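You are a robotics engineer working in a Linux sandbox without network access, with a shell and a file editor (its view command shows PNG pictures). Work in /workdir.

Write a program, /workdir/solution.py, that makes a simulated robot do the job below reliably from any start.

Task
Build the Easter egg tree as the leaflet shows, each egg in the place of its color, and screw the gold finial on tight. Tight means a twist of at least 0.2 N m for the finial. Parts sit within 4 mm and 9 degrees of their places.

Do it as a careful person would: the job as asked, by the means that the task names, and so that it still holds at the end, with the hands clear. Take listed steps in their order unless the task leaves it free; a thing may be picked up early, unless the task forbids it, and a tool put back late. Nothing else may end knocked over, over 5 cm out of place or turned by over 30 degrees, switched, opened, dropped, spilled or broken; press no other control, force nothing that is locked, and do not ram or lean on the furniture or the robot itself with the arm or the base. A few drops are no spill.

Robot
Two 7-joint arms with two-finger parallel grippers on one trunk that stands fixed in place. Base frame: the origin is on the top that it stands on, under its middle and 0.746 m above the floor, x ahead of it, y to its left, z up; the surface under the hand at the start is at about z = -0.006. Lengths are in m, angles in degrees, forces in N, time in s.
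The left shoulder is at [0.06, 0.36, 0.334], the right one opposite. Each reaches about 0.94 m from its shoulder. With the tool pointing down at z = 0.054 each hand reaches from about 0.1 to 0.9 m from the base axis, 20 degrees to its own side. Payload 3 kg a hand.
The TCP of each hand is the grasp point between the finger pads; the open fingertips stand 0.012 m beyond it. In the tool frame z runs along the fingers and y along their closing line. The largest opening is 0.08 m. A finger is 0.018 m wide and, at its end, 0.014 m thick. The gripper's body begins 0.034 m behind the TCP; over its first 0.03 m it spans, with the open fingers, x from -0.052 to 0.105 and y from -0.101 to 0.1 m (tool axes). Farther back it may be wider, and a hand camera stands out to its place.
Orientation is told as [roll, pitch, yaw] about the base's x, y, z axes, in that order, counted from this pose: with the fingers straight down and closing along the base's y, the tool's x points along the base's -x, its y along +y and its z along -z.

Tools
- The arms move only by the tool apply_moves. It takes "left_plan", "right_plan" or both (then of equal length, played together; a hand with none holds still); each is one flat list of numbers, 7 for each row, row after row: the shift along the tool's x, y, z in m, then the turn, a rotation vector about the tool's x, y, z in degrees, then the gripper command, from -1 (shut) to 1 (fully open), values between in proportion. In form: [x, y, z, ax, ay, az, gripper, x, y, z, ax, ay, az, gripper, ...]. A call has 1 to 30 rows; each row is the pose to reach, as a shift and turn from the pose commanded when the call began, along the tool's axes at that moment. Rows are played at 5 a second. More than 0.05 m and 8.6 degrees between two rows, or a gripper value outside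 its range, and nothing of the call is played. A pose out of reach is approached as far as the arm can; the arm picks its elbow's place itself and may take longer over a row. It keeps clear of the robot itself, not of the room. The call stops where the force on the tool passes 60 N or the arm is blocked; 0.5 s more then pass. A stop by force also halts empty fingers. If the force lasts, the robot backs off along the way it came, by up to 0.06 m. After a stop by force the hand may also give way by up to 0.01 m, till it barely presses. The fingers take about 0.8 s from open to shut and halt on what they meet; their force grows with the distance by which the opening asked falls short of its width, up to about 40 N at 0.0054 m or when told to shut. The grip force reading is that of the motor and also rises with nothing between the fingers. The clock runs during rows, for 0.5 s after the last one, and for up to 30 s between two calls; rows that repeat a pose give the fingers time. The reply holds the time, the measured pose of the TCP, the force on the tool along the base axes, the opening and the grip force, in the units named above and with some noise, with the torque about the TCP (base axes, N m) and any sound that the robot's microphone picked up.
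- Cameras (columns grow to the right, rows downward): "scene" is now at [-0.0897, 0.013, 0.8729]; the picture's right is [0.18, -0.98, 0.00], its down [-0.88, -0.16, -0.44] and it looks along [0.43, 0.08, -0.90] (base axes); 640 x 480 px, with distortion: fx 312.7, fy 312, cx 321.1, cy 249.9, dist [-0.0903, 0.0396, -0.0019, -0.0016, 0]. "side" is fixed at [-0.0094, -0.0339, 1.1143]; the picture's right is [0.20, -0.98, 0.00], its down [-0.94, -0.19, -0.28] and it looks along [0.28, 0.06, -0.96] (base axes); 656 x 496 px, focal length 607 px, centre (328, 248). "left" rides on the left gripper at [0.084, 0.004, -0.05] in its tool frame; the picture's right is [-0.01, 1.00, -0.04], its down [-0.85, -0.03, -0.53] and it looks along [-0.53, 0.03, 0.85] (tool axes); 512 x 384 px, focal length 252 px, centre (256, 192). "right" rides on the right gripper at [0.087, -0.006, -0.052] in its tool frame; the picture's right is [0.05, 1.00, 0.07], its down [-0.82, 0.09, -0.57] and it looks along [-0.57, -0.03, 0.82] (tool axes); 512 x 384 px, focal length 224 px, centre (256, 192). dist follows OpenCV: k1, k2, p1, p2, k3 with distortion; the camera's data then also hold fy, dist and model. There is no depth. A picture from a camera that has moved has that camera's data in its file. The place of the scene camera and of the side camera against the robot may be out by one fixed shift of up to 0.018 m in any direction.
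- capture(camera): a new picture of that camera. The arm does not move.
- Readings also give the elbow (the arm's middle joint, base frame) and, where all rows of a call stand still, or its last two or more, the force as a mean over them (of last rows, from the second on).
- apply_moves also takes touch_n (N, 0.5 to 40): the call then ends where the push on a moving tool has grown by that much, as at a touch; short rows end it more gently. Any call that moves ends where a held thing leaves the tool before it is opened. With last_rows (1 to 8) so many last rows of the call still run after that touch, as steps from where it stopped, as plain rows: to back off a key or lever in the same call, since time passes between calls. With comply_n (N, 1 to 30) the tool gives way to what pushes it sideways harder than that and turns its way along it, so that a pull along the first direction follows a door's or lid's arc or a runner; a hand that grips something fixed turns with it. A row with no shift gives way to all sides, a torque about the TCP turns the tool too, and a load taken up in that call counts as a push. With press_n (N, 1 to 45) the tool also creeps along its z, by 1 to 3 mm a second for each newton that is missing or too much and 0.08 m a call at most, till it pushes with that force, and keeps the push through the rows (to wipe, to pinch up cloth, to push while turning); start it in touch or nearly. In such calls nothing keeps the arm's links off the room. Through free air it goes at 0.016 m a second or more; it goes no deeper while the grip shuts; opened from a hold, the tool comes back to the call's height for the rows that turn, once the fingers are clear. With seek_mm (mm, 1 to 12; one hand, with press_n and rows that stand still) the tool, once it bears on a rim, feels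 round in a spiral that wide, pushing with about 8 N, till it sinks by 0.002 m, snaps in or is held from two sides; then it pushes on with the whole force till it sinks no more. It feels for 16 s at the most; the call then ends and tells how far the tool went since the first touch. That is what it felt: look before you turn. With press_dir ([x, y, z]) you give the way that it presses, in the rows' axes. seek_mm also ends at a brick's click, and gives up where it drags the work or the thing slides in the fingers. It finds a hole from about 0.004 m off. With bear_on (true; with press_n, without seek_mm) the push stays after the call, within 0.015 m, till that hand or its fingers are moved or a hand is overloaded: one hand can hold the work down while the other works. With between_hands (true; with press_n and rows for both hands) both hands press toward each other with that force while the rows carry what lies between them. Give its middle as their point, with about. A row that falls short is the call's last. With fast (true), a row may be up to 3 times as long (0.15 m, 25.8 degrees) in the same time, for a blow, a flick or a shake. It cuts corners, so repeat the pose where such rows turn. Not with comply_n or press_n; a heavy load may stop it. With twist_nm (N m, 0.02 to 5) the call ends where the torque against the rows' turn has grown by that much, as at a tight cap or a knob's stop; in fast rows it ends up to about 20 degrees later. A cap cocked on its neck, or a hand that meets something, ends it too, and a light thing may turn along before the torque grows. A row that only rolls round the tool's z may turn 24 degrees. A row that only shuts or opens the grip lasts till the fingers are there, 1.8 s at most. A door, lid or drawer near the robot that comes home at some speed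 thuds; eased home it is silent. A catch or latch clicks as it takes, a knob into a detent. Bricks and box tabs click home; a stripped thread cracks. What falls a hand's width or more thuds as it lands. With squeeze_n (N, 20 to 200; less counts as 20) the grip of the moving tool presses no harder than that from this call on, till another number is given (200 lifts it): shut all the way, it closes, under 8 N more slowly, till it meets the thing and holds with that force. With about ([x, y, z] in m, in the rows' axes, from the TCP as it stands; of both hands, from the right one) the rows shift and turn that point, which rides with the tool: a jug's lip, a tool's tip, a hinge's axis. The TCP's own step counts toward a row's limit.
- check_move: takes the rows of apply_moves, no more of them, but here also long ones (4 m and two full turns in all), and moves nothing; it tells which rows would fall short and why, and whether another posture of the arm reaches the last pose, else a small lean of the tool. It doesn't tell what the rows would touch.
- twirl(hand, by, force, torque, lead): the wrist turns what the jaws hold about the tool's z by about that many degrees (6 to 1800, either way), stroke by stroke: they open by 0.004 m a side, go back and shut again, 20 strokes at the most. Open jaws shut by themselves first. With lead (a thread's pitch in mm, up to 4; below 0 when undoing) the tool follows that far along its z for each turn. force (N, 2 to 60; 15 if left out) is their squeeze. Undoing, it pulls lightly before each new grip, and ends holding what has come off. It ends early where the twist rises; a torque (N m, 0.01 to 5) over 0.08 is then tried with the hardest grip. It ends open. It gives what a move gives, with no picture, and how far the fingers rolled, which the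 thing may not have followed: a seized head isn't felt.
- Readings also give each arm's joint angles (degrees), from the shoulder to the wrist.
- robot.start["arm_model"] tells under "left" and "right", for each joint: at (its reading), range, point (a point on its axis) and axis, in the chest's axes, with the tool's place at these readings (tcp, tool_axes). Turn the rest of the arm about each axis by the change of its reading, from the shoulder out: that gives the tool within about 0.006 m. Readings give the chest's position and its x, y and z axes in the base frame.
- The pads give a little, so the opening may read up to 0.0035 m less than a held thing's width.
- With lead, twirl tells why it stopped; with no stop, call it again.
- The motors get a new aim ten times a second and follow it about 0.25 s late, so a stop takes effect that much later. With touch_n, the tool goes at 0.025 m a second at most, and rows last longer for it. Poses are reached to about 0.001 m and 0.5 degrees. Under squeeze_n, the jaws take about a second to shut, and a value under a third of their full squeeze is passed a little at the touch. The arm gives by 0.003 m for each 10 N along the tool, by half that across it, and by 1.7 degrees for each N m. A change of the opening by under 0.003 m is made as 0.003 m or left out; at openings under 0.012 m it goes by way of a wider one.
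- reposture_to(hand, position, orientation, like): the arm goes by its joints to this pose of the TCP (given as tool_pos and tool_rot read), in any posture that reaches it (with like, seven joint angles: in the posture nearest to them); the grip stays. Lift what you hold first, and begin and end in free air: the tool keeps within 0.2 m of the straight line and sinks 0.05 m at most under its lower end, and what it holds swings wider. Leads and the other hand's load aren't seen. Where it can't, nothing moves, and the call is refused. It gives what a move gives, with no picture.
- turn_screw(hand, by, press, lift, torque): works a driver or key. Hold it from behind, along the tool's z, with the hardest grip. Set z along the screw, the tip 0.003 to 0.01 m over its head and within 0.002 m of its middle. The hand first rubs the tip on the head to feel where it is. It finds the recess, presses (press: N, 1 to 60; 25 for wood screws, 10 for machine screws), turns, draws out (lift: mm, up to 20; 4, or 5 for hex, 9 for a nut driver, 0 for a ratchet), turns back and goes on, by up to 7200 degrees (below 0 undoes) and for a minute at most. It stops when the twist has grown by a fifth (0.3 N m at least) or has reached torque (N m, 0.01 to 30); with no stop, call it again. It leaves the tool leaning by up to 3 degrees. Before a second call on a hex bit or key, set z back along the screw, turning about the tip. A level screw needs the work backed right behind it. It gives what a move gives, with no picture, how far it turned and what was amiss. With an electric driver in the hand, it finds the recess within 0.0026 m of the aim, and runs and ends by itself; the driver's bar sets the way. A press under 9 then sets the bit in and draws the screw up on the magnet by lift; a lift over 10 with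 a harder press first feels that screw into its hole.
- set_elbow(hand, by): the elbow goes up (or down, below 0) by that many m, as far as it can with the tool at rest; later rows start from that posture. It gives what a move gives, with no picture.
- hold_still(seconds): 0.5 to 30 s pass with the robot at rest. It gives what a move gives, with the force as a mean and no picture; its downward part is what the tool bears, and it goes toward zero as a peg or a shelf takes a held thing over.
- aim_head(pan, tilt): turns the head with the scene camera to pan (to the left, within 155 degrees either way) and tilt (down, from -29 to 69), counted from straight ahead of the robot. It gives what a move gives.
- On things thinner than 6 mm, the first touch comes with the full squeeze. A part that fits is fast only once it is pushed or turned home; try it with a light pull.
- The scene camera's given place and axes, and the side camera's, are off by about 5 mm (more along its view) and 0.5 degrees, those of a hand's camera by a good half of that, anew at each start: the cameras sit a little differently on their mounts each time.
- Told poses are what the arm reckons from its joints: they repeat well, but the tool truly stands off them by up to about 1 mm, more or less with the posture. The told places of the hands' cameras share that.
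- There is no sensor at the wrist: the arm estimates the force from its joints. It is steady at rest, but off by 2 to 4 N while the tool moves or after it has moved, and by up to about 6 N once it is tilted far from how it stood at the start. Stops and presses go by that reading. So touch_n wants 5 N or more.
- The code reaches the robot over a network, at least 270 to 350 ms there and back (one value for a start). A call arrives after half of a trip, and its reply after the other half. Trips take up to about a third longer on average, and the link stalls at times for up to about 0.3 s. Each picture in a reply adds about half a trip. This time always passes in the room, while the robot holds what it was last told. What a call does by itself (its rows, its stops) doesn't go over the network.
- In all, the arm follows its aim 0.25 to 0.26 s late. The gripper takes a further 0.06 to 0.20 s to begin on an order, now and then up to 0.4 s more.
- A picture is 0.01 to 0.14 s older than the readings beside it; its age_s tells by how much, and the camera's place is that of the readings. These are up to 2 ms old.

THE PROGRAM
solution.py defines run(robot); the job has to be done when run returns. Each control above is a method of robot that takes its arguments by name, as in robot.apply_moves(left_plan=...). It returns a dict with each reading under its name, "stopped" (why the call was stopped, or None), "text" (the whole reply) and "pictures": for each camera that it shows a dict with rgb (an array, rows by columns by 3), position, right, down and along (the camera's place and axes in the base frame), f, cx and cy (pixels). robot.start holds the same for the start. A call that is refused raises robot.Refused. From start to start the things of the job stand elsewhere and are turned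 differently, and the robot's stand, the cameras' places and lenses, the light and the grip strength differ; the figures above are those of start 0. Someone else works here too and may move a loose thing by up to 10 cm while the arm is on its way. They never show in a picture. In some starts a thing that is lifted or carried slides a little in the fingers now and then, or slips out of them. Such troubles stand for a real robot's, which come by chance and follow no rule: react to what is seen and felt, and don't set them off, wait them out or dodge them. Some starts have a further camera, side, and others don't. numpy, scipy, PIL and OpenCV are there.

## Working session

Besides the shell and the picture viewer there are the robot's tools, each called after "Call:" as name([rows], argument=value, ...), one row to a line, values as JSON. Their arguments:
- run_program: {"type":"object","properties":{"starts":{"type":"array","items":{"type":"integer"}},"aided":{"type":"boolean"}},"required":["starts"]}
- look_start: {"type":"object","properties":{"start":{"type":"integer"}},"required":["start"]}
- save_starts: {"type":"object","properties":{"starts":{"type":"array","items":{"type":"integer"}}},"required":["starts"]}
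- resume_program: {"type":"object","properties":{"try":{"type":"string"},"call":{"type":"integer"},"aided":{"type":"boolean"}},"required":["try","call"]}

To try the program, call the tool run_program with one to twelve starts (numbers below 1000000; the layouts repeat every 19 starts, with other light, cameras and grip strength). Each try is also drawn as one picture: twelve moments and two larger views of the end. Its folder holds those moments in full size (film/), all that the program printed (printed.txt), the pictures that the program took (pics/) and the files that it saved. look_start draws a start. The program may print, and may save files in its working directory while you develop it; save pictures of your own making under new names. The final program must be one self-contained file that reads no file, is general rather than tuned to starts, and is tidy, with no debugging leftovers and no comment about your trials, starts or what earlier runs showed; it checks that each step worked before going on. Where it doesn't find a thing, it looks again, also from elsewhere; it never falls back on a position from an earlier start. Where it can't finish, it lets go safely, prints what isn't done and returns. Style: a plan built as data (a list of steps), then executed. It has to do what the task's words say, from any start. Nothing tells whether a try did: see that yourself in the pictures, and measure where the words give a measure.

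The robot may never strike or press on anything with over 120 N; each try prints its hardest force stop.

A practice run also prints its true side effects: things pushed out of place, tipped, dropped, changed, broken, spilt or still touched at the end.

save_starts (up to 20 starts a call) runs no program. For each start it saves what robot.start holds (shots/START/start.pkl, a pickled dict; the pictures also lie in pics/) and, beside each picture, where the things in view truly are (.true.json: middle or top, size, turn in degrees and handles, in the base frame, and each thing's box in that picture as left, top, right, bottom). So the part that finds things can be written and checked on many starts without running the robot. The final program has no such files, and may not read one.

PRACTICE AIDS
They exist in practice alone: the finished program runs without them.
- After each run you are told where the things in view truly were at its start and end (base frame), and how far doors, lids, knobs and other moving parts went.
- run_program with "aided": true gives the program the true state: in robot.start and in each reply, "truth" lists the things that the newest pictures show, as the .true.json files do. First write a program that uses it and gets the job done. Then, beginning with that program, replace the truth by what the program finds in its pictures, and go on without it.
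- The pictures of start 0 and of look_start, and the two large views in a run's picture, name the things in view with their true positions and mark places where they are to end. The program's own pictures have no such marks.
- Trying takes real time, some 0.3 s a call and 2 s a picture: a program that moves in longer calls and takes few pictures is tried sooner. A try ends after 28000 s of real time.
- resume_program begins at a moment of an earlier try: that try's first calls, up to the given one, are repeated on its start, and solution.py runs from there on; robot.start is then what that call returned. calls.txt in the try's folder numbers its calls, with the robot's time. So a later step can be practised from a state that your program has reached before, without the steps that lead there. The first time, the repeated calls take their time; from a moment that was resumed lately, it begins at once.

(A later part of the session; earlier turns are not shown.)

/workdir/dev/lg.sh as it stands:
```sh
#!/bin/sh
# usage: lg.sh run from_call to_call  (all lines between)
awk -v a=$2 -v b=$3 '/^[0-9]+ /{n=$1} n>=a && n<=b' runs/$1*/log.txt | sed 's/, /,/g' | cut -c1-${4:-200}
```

```bash
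cd /workdir; dev/lg.sh 024 314 407 260 | awk '!/to_take/ || c++<28' | grep -v "capture\|FINAL" | cut -c1-330 | awk '{ if ($0 ~ /twirl/) print; else print substr($0,1,135)}'
```

```text
315 626.6 apply r [0.4371,-0.32,0.3346] [0.1,0.1,6.0] F [0.4,1.0,-1.3] w 0.0433  
316 629.0 repos l [0.4357,0.4129,0.3349] [0.1,0.0,7.9] F [-2.8,-0.3,-2.5] w 0.0444 [-8,-30,0,148,0,62,0] 
317 634.2 repos r [0.2262,-0.056,0.0896] [0.0,-14.9,-122.4] F [1.4,-0.3,0.1] w 0.0433 [46,4,14,156,0,35,-176] 
    fit pink egg sup 0.85 n 109 d [-0.9,1.0,0.1] 0.7
    fit finial sup 0.81 n 77 d [-0.3,0.6,-0.0] 0.4
319 638.0 apply r [0.2262,-0.0552,0.0349] [0.0,-15.0,-122.1] F [-0.3,-0.2,0.7] w 0.0433  
320 639.4 apply r [0.2269,-0.0555,0.0211] [0.0,-15.0,-122.1] F [-0.3,-0.6,-0.4] w 0.0433  
    fit yellow egg sup 0.71 n 251 d [-1.0,0.3,0.3] 4.1
    fit finial sup 0.62 n 59 d [0.2,0.8,0.3] 0.2
322 641.0 apply r [0.2258,-0.0544,0.0213] [0.0,-15.0,-122.1] F [-0.1,-0.9,-0.7] w 0.0433  
323 642.1 apply r [0.2268,-0.0544,0.0202] [0.0,-15.0,-122.1] F [-0.5,-1.0,-0.4] w 0.0433  
324 643.8 apply r [0.2268,-0.0544,0.0203] [0.0,-15.0,-122.0] F [0.0,-1.1,-0.6] w 0.0289  
325 645.8 apply r [0.2264,-0.0555,0.0902] [0.0,-15.0,-121.9] F [1.6,0.3,-1.6] w 0.0289  
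326 649.5 repos r [0.2749,-0.1395,0.1519] [25.1,-14.1,-138.4] F [-0.6,2.4,-2.1] w 0.0289 [51,-10,4,160,-26,53,-150] 
327 652.0 repos r [0.4172,-0.1314,0.3407] [34.9,49.9,-134.6] F [-1.2,0.4,-4.0] w 0.0289 [14,-36,17,162,-87,15,-96] 
REFUSED reposture_to it found no way there; nothing moved {'hand': 'right','position': [0.347,-0.312,0.33],'orientation': [40.274,38.95
328 654.4 repos r [0.3976,-0.1879,0.3559] [40.0,53.4,-127.9] F [0.2,1.8,-2.2] w 0.0289 [-5,-50,24,163,-119,-4,-68] 
329 656.2 repos r [0.3469,-0.3117,0.3293] [40.5,38.6,-141.7] F [-1.7,1.5,-3.4] w 0.0289 [-25,-64,32,164,-148,-24,-42] 
330 658.8 repos r [0.327,-0.0867,0.2255] [-11.4,54.5,-173.0] F [-0.3,0.6,-2.8] w 0.0289 [29,-26,19,166,-126,20,-22] 
331 661.3 repos r [0.1955,-0.0917,0.0643] [0.3,61.2,-164.9] F [-0.2,2.0,-3.8] w 0.0289 [80,13,9,168,-106,63,-1] 
    in hand True sup 0.69/0.69 d [-0.5,-0.3,-0.1] [0.0,0.1,0.1]  0.2s
  seat [238.3,-80.6,26.5] goal [239.9,-79.8,20.6]
333 663.9 apply r [0.2386,-0.08,0.0407] [0.3,61.2,-164.9] F [-2.2,0.9,-3.0] w 0.0289  
334 664.9 apply r [0.2387,-0.0814,0.0407] [0.3,61.2,-164.9] F [-1.6,1.4,-3.3] w 0.0289  
335 666.0 apply r [0.2373,-0.0806,0.0408] [0.3,61.2,-164.4] F [-1.1,1.5,-3.5] w 0.0289  
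336 668.6 apply r [0.2372,-0.0805,0.0266] [0.3,61.2,-164.4] F [-0.5,2.0,-2.1] w 0.0289  ['touch']
337 670.0 apply r [0.2372,-0.0806,0.0266] [0.3,61.2,-164.4] F [-0.1,2.0,-2.4] w 0.0289  ['touch']
338 671.2 apply r [0.2372,-0.0806,0.0266] [0.3,61.2,-164.4] F [0.1,2.0,-2.8] w 0.0437  
339 673.1 apply r [0.1869,-0.0949,0.0553] [0.3,61.2,-164.4] F [-0.7,1.2,-4.1] w 0.0437  
  to_take finial  (1.38,'left',[236.8,-80.8,21.7],'tilt 0') 0.2s
341 675.0 apply l [0.4357,0.4127,0.3348] [0.2,0.1,7.9] F [0.3,0.4,-1.0] w 0.0444  
342 677.8 repos r [0.2351,-0.07,0.1393] [0.6,61.1,-164.4] F [-1.6,1.4,-4.4] w 0.0437 [67,-7,12,170,-106,54,-18] 
343 680.0 repos r [0.3736,-0.1757,0.1512] [-27.2,57.5,124.3] F [-0.3,2.8,-3.5] w 0.0437 [22,-4,29,164,-92,57,-6] 
344 683.3 repos r [0.4379,-0.3203,0.3343] [-0.1,0.0,5.9] F [-0.3,0.4,-2.3] w 0.0437 [7,-30,-1,148,-1,62,1] 
345 688.3 repos l [0.3838,0.0311,0.2606] [-8.9,0.1,148.5] F [-1.3,1.1,0.5] w 0.0444 [26,-9,21,139,-7,52,-160] 
346 690.2 repos l [0.2366,-0.081,0.0906] [-0.1,-0.2,75.2] F [-0.4,-0.1,3.7] w 0.0444 [28,19,37,141,-27,26,-197] 
    fit pink egg sup 0.81 n 138 d [-0.6,-0.4,0.5] 0.6
    fit yellow egg sup 0.84 n 114 d [-0.1,-1.2,0.5] 0.1
    fit finial sup 0.69 n 84 d [-1.2,-0.1,3.0] 0.0
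348 693.8 apply l [0.2354,-0.0815,0.0388] [0.0,-0.2,74.8] F [-3.0,0.4,1.8] w 0.0444  
349 695.2 apply l [0.2357,-0.0815,0.0253] [-0.1,-0.2,74.8] F [-4.5,0.7,1.1] w 0.0444  
    fit finial sup 0.77 n 125 d [0.1,-0.2,0.3] 0.0
351 696.8 apply l [0.2357,-0.0813,0.0241] [-0.1,-0.2,75.3] F [-2.6,-1.2,2.8] w 0.0444  
352 697.9 apply l [0.2351,-0.0813,0.0251] [0.1,0.3,74.9] F [-3.1,0.6,2.0] w 0.0444  
353 699.5 apply l [0.2356,-0.081,0.0253] [0.1,0.3,74.9] F [-1.4,0.7,2.2] w 0.0296  
354 701.4 apply l [0.2358,-0.0811,0.0934] [0.2,0.0,75.0] F [-4.4,0.9,-0.4] w 0.0296  
355 703.2 repos l [0.3096,-0.0425,0.1771] [-5.1,-1.8,124.4] F [-2.3,-1.5,-0.9] w 0.0296 [22,4,37,140,-11,40,-168] 
356 707.0 repos l [0.4221,0.0796,0.2871] [-0.2,0.3,-88.5] F [-1.2,-2.3,0.5] w 0.0296 [30,-12,7,139,2,53,-52] 
    in hand True sup 0.77/0.77 d [0.2,-0.1,-0.2] [0.1,0.1,-0.0]  0.2s
358 709.0 apply l [0.3816,0.0788,0.2862] [-0.2,0.3,-88.5] F [-2.2,-1.8,-1.7] w 0.0296  
    in hand True sup 0.79/0.79 d [-0.0,0.0,-0.0] [0.0,0.0,0.0]  0.2s
    fit bead sup 0.66 n 142 d [0.2,0.6,0.8] 0.0
  seat [399.9,80.0,229.4] goal [399.8,80.3,224.9]
360 711.6 apply l [0.3999,0.0798,0.2373] [0.2,0.0,-88.1] F [-3.0,1.2,1.1] w 0.0296  
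361 713.4 apply l [0.3999,0.0802,0.2315] [0.2,-0.1,-88.1] F [-4.6,2.6,0.9] w 0.0296  ['touch']
362 714.9 apply l [0.4003,0.0799,0.2316] [0.1,0.0,-88.4] F [-5.8,1.2,1.5] w 0.0296  ['touch']
  to_take longest branch  (7.83,'right',[403.9,-45.8,57.6],'tilt -20') 0.8s
  to_take long branch  None 0.5s
363 717.2 apply r [0.4378,-0.3203,0.334] [-0.2,0.0,6.0] F [-0.4,0.4,-2.3] w 0.0437  
364 720.5 repos r [0.406,-0.1011,0.1127] [0.2,-20.1,92.0] F [-1.4,-2.3,-1.7] w 0.0437 [-43,21,70,156,-7,8,-61] 
365 722.1 repos r [0.4056,-0.1003,0.0624] [0.0,-20.3,92.0] F [0.4,-1.0,0.7] w 0.0437 [-22,26,48,154,-10,0,-61] 
    fit longest branch sup 0.69 n 78 d [-0.4,-0.7,-0.2] 0.4
367 725.7 apply r [0.4043,-0.0464,0.0594] [0.0,-20.2,92.0] F [0.5,-1.5,-0.5] w 0.0437  
368 726.8 apply r [0.4042,-0.0464,0.0573] [0.0,-20.2,92.0] F [0.5,-1.1,0.2] w 0.0437  
369 728.6 apply r [0.4043,-0.0464,0.0574] [0.0,-20.2,92.0] F [0.4,-1.0,0.1] w 0.0263  
370 782.1 twirl l [0.4002,0.0806,0.2289] [0.2,0.3,-89.2] F [-2.9,0.7,1.0] w 0.0455  ['fingers rolled: 720.0','strokes: 6']
371 836.0 twirl l [0.4002,0.0806,0.2253] [0.1,0.4,-89.7] F [-3.7,-0.9,-0.5] w 0.0455  ['fingers rolled: 720.0','strokes: 6']
372 876.1 twirl l [0.4006,0.0811,0.2236] [0.3,0.7,-138.8] F [-1.7,-2.6,0.6] w 0.0459  ['fingers rolled: 401.0','strokes: 5','stopped: the twist at the wrist rose to the torque asked for']
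373 895.3 twirl l [0.4021,0.08,0.2245] [-0.1,0.5,159.5] F [-3.7,-1.6,0.7] w 0.0459  ['fingers rolled: 90.0','strokes: 3']
374 925.4 twirl l [0.4062,0.0815,0.227] [0.7,0.7,-159.6] F [-2.4,-0.9,-1.1] w 0.0462  ['fingers rolled: 162.0','strokes: 3','stopped: the twist at the wrist rose to the torque asked for']
375 943.1 twirl l [0.4019,0.0806,0.2266] [0.2,1.0,170.5] F [-2.9,-0.8,-0.1] w 0.0455  ['fingers rolled: 90.0','strokes: 2']
376 970.1 twirl l [0.4022,0.0809,0.2267] [0.8,0.2,-112.6] F [-1.4,0.2,0.0] w 0.0462  ['fingers rolled: 64.0','strokes: 3','stopped: the twist at the wrist rose to the torque asked for']
377 971.3 apply r [0.4044,-0.0463,0.057] [-0.1,-20.2,92.2] F [0.6,-0.1,-0.8] w 0.0425  
378 973.2 apply r [0.4061,-0.1018,0.0623] [-0.1,-20.2,92.3] F [-1.2,0.5,-0.2] w 0.0425  
379 975.5 repos r [0.5305,-0.2523,0.2544] [-2.7,2.3,50.4] F [-1.4,0.8,-0.8] w 0.0425 [-15,-6,29,137,-1,48,-36] 
380 977.4 repos r [0.4375,-0.32,0.3347] [0.0,0.1,6.2] F [0.3,0.0,-0.4] w 0.0425 [6,-30,0,148,0,62,0] 
381 979.0 apply l [0.4022,0.081,0.2266] [0.7,0.2,-112.6] F [-1.7,0.6,0.0] w 0.0433  
382 980.9 apply l [0.4019,0.0813,0.2873] [0.8,0.2,-112.7] F [-2.7,0.8,1.7] w 0.0433  
PRINT To screw the finial on tight: the finial does not come tight.
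383 983.8 repos l [0.3692,0.0893,0.2524] [0.0,1.9,-39.9] F [-1.4,-0.4,0.9] w 0.0433 [35,-16,6,149,2,50,0] 
385 987.4 repos l [0.3859,0.0512,0.2525] [-0.1,2.0,40.1] F [-3.6,1.0,0.6] w 0.0433 [35,-11,8,143,5,48,80] 
  find_lost False 1.1s [('finial','lost',[400.2,80.2,227.1],'ERR [-1.8,-0.8,7.3] tilt 0/0')]
387 993.5 repos l [0.413,0.1126,0.2532] [-7.5,-7.7,-79.9] F [-1.4,-1.1,0.5] w 0.0433 [34,-13,-2,146,14,48,-58] 
388 995.8 repos l [0.4203,0.1364,0.1876] [0.0,-12.8,-119.9] F [-2.2,-0.3,0.0] w 0.0433 [32,-6,-4,150,20,38,-107] 
390 998.0 repos l [0.4228,0.1159,0.2543] [4.8,-8.6,-150.8] F [-3.6,-1.6,1.4] w 0.0433 [40,-13,-9,145,11,48,-126] 
391 1000.7 repos l [0.4263,0.0601,0.2528] [-0.1,2.1,120.0] F [-2.5,0.4,-0.5] w 0.0433 [65,-8,-26,140,-4,45,-198] 
  find_lost False 1.6s [('finial','lost',[400.2,80.2,227.1],'')]
393 1008.0 repos l [0.315,0.1065,0.2811] [-20.7,12.6,-78.0] F [-1.4,0.9,-1.3] w 0.0433 [48,-16,-8,141,7,77,-38] 
394 1010.4 repos l [0.2008,0.1317,0.1647] [0.1,32.2,-20.1] F [-2.9,0.6,-0.8] w 0.0433 [41,-14,9,160,19,64,16] 
396 1013.0 repos l [0.2849,0.333,0.1652] [-0.3,32.3,-0.2] F [-3.0,-1.0,-0.7] w 0.0433 [15,-19,-11,164,0,66,6] 
398 1015.4 repos l [0.3205,0.4849,0.1651] [-0.2,32.1,-0.1] F [-0.9,0.0,-1.0] w 0.0433 [-2,-9,-18,155,-14,66,-10] 
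400 1018.0 repos l [0.4675,0.4915,0.1868] [-0.1,2.3,-0.1] F [-5.0,-0.1,2.5] w 0.0433 [1,-6,-19,149,-4,39,-15] 
402 1021.3 repos l [0.5116,0.3435,0.1871] [-0.1,2.2,-0.1] F [-0.7,-1.1,-1.7] w 0.0433 [10,-2,-8,144,0,40,2] 
404 1023.8 repos l [0.4357,0.1908,0.1868] [0.1,2.1,0.0] F [-4.0,1.6,1.2] w 0.0433 [20,-8,4,152,2,38,22] 
  find_lost True 0.8s [('finial','loose',[570.9,186.0,12.2],'ERR [166.8,100.6,-210.8] tilt 67/0')]
  to_take finial  None 0.3s
  to_take finial ghost (1.28,'left',[162.2,7.9,17.0],'tilt 0') 0.3s
  to_take finial  None 4.3s
  to_take finial ghost (1.79,'right',[159.9,82.8,17.0],'tilt 0') 0.6s
  to_take finial  None 12.4s
  to_take finial ghost (1.39,'left',[164.5,-67.1,17.0],'tilt 0') 0.4s
  to_take finial  None 5.8s
  to_take finial ghost (0.92,'left',[259.8,-244.3,25.0],'tilt 0') 0.1s
  to_take finial  None 9.3s
  to_take finial ghost (2.84,'left',[84.1,110.5,17.0],'tilt 0') 0.6s
  to_take finial  None 7.4s
  to_take finial ghost (1.99,'right',[157.7,157.8,17.0],'tilt 0') 0.9s
  to_take finial  None 12.6s
  to_take finial ghost (0.83,'left',[269.9,-78.9,25.0],'tilt 0') 0.1s
  to_take finial  None 5.8s
  to_take finial ghost (2.51,'right',[333.9,-212.1,25.0],'tilt 0') 1.1s
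  to_take finial  None 3.2s
  to_take finial ghost None 2.5s
  to_take finial ghost (6.42,'left',[163.4,9.9,11.1],'tilt -20') 2.6s
  to_take finial  None 1.5s
  to_take finial ghost None 2.7s
  to_take finial ghost None 2.6s
  to_take finial ghost (8.58,'left',[161.0,5.8,11.1],'tilt -20') 2.7s
  to_take finial  None 1.5s
  to_take finial ghost None 2.7s
PRINT To screw the finial on tight: the finial is out of the hands' reach.
PRINT To screw the finial on tight: the finial is out of the hands' reach.
PRINT To screw the finial on tight: the finial is out of the hands' reach.
PRINT To screw the finial on tight: the finial is out of the hands' reach.
PRINT To screw the finial on tight: the finial is out of the hands' reach.
==== FAILED screw the finial on tight 2329s ERR [166.8,100.6,-210.8] tilt 67/0
406 1057.0 repos l [0.4363,0.4127,0.3343] [0.2,-0.1,7.9] F [-3.2,-0.3,1.1] w 0.0433 [-8,-30,0,148,0,62,0] 
PRINT Not done: screw the finial on tight; set the blue egg on the longest branch; set the pink egg on the longest branch; set the gree
PRINT wall 2344 robot 1231 calls 407
```

```bash
cd /workdir && for d in runs/019_* runs/02[1-4]*; do echo $d $(stat -c %y $d/solution.py | cut -c12-19) $(ls -t --full-time $d/pics | tail -1 | awk '{print substr($7,1,8)}') $(stat -c %y $d/film.png | cut -c12-19); done; cat dev/exp4.py dev/exp5.py; grep -l "twist_nm" runs/*/solution.py; python -m dev.mont view/a.png 3 0.9 0 $(ls runs/024_start0/pics/*_left.png | sed -n '3p;5p;14p')
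```

```text
runs/019_start3 22:38:36 00:00:00 00:00:00
runs/019_start4 22:39:10 00:00:00 00:00:00
runs/019_start5 22:38:40 00:00:00 00:00:00
runs/019_start6 22:38:40 00:00:00 00:00:00
runs/019_start7 22:39:02 00:00:00 00:00:00
runs/019_start8 22:38:40 00:00:00 00:00:00
runs/021_start0 23:00:32 00:00:00 00:00:00
runs/022_start0 23:15:55 00:00:00 00:00:00
runs/023_start0 23:24:57 00:00:00 00:00:00
runs/024_start0 23:29:39 00:00:00 00:00:00
def run(robot):
    robot,L,R=setup(robot); robot.capture(camera='side')
    B=Pose(turn(EZ,91.2),[0.3998,0.0806,0.055]); G=Pose(tool_axes(180,-40),[0.1255,0,0.002])
    g=B@G; pre=g.shifted(-0.05*g.z); goto(L,pre,g); L.open_to(0.05); robot.capture(camera='left')
    L.feel(g); L.shut(30); robot.capture(camera='left'); near(robot,F([0,0,0.05]))
    for i in range(4):
        R.read(robot.twirl(hand='right',by=720,force=20,torque=0.3,lead=1.25)); robot.capture(camera='right'); robot.capture(camera='side');near(robot,F([0,0,0.05]))
        if R.reply['stopped'] or R.reply['fingers rolled']<700: break
    R.aim=R.tool; R.shut(200); robot.hold_still(seconds=1)
    for k in range(8):
        R.play([R.aim@Pose(turn(EZ,1.0))]*3)
    R.open_to(0.05); robot.capture(camera='side');near(robot,F([0,0,0.05]))
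    L.open_to(0.05); robot.capture(camera='side');near(robot,F([0,0,0.05]))
def fin(robot):
    r=robot.capture(camera='right'); T=r['truth']
    print('   N',len(T),[(t['name'],t['centre'],t['yaw'],t['size']) for t in T if 'fin' in t['name'] or 'shortest' in t['name'] or 'tree' in t['name'] or 'stand' in t['name']])
def run(robot):
    robot,L,R=setup(robot); L.grip=0
    robot.aim_head(pan=120,tilt=0); robot.capture(camera='scene'); robot.capture(camera='side'); fin(robot)
    for tq in (0.3,0.4,0.5,0.7,1.0,1.5):
        R.read(robot.twirl(hand='right',by=180,force=40,torque=tq,lead=1.25)); fin(robot)
```

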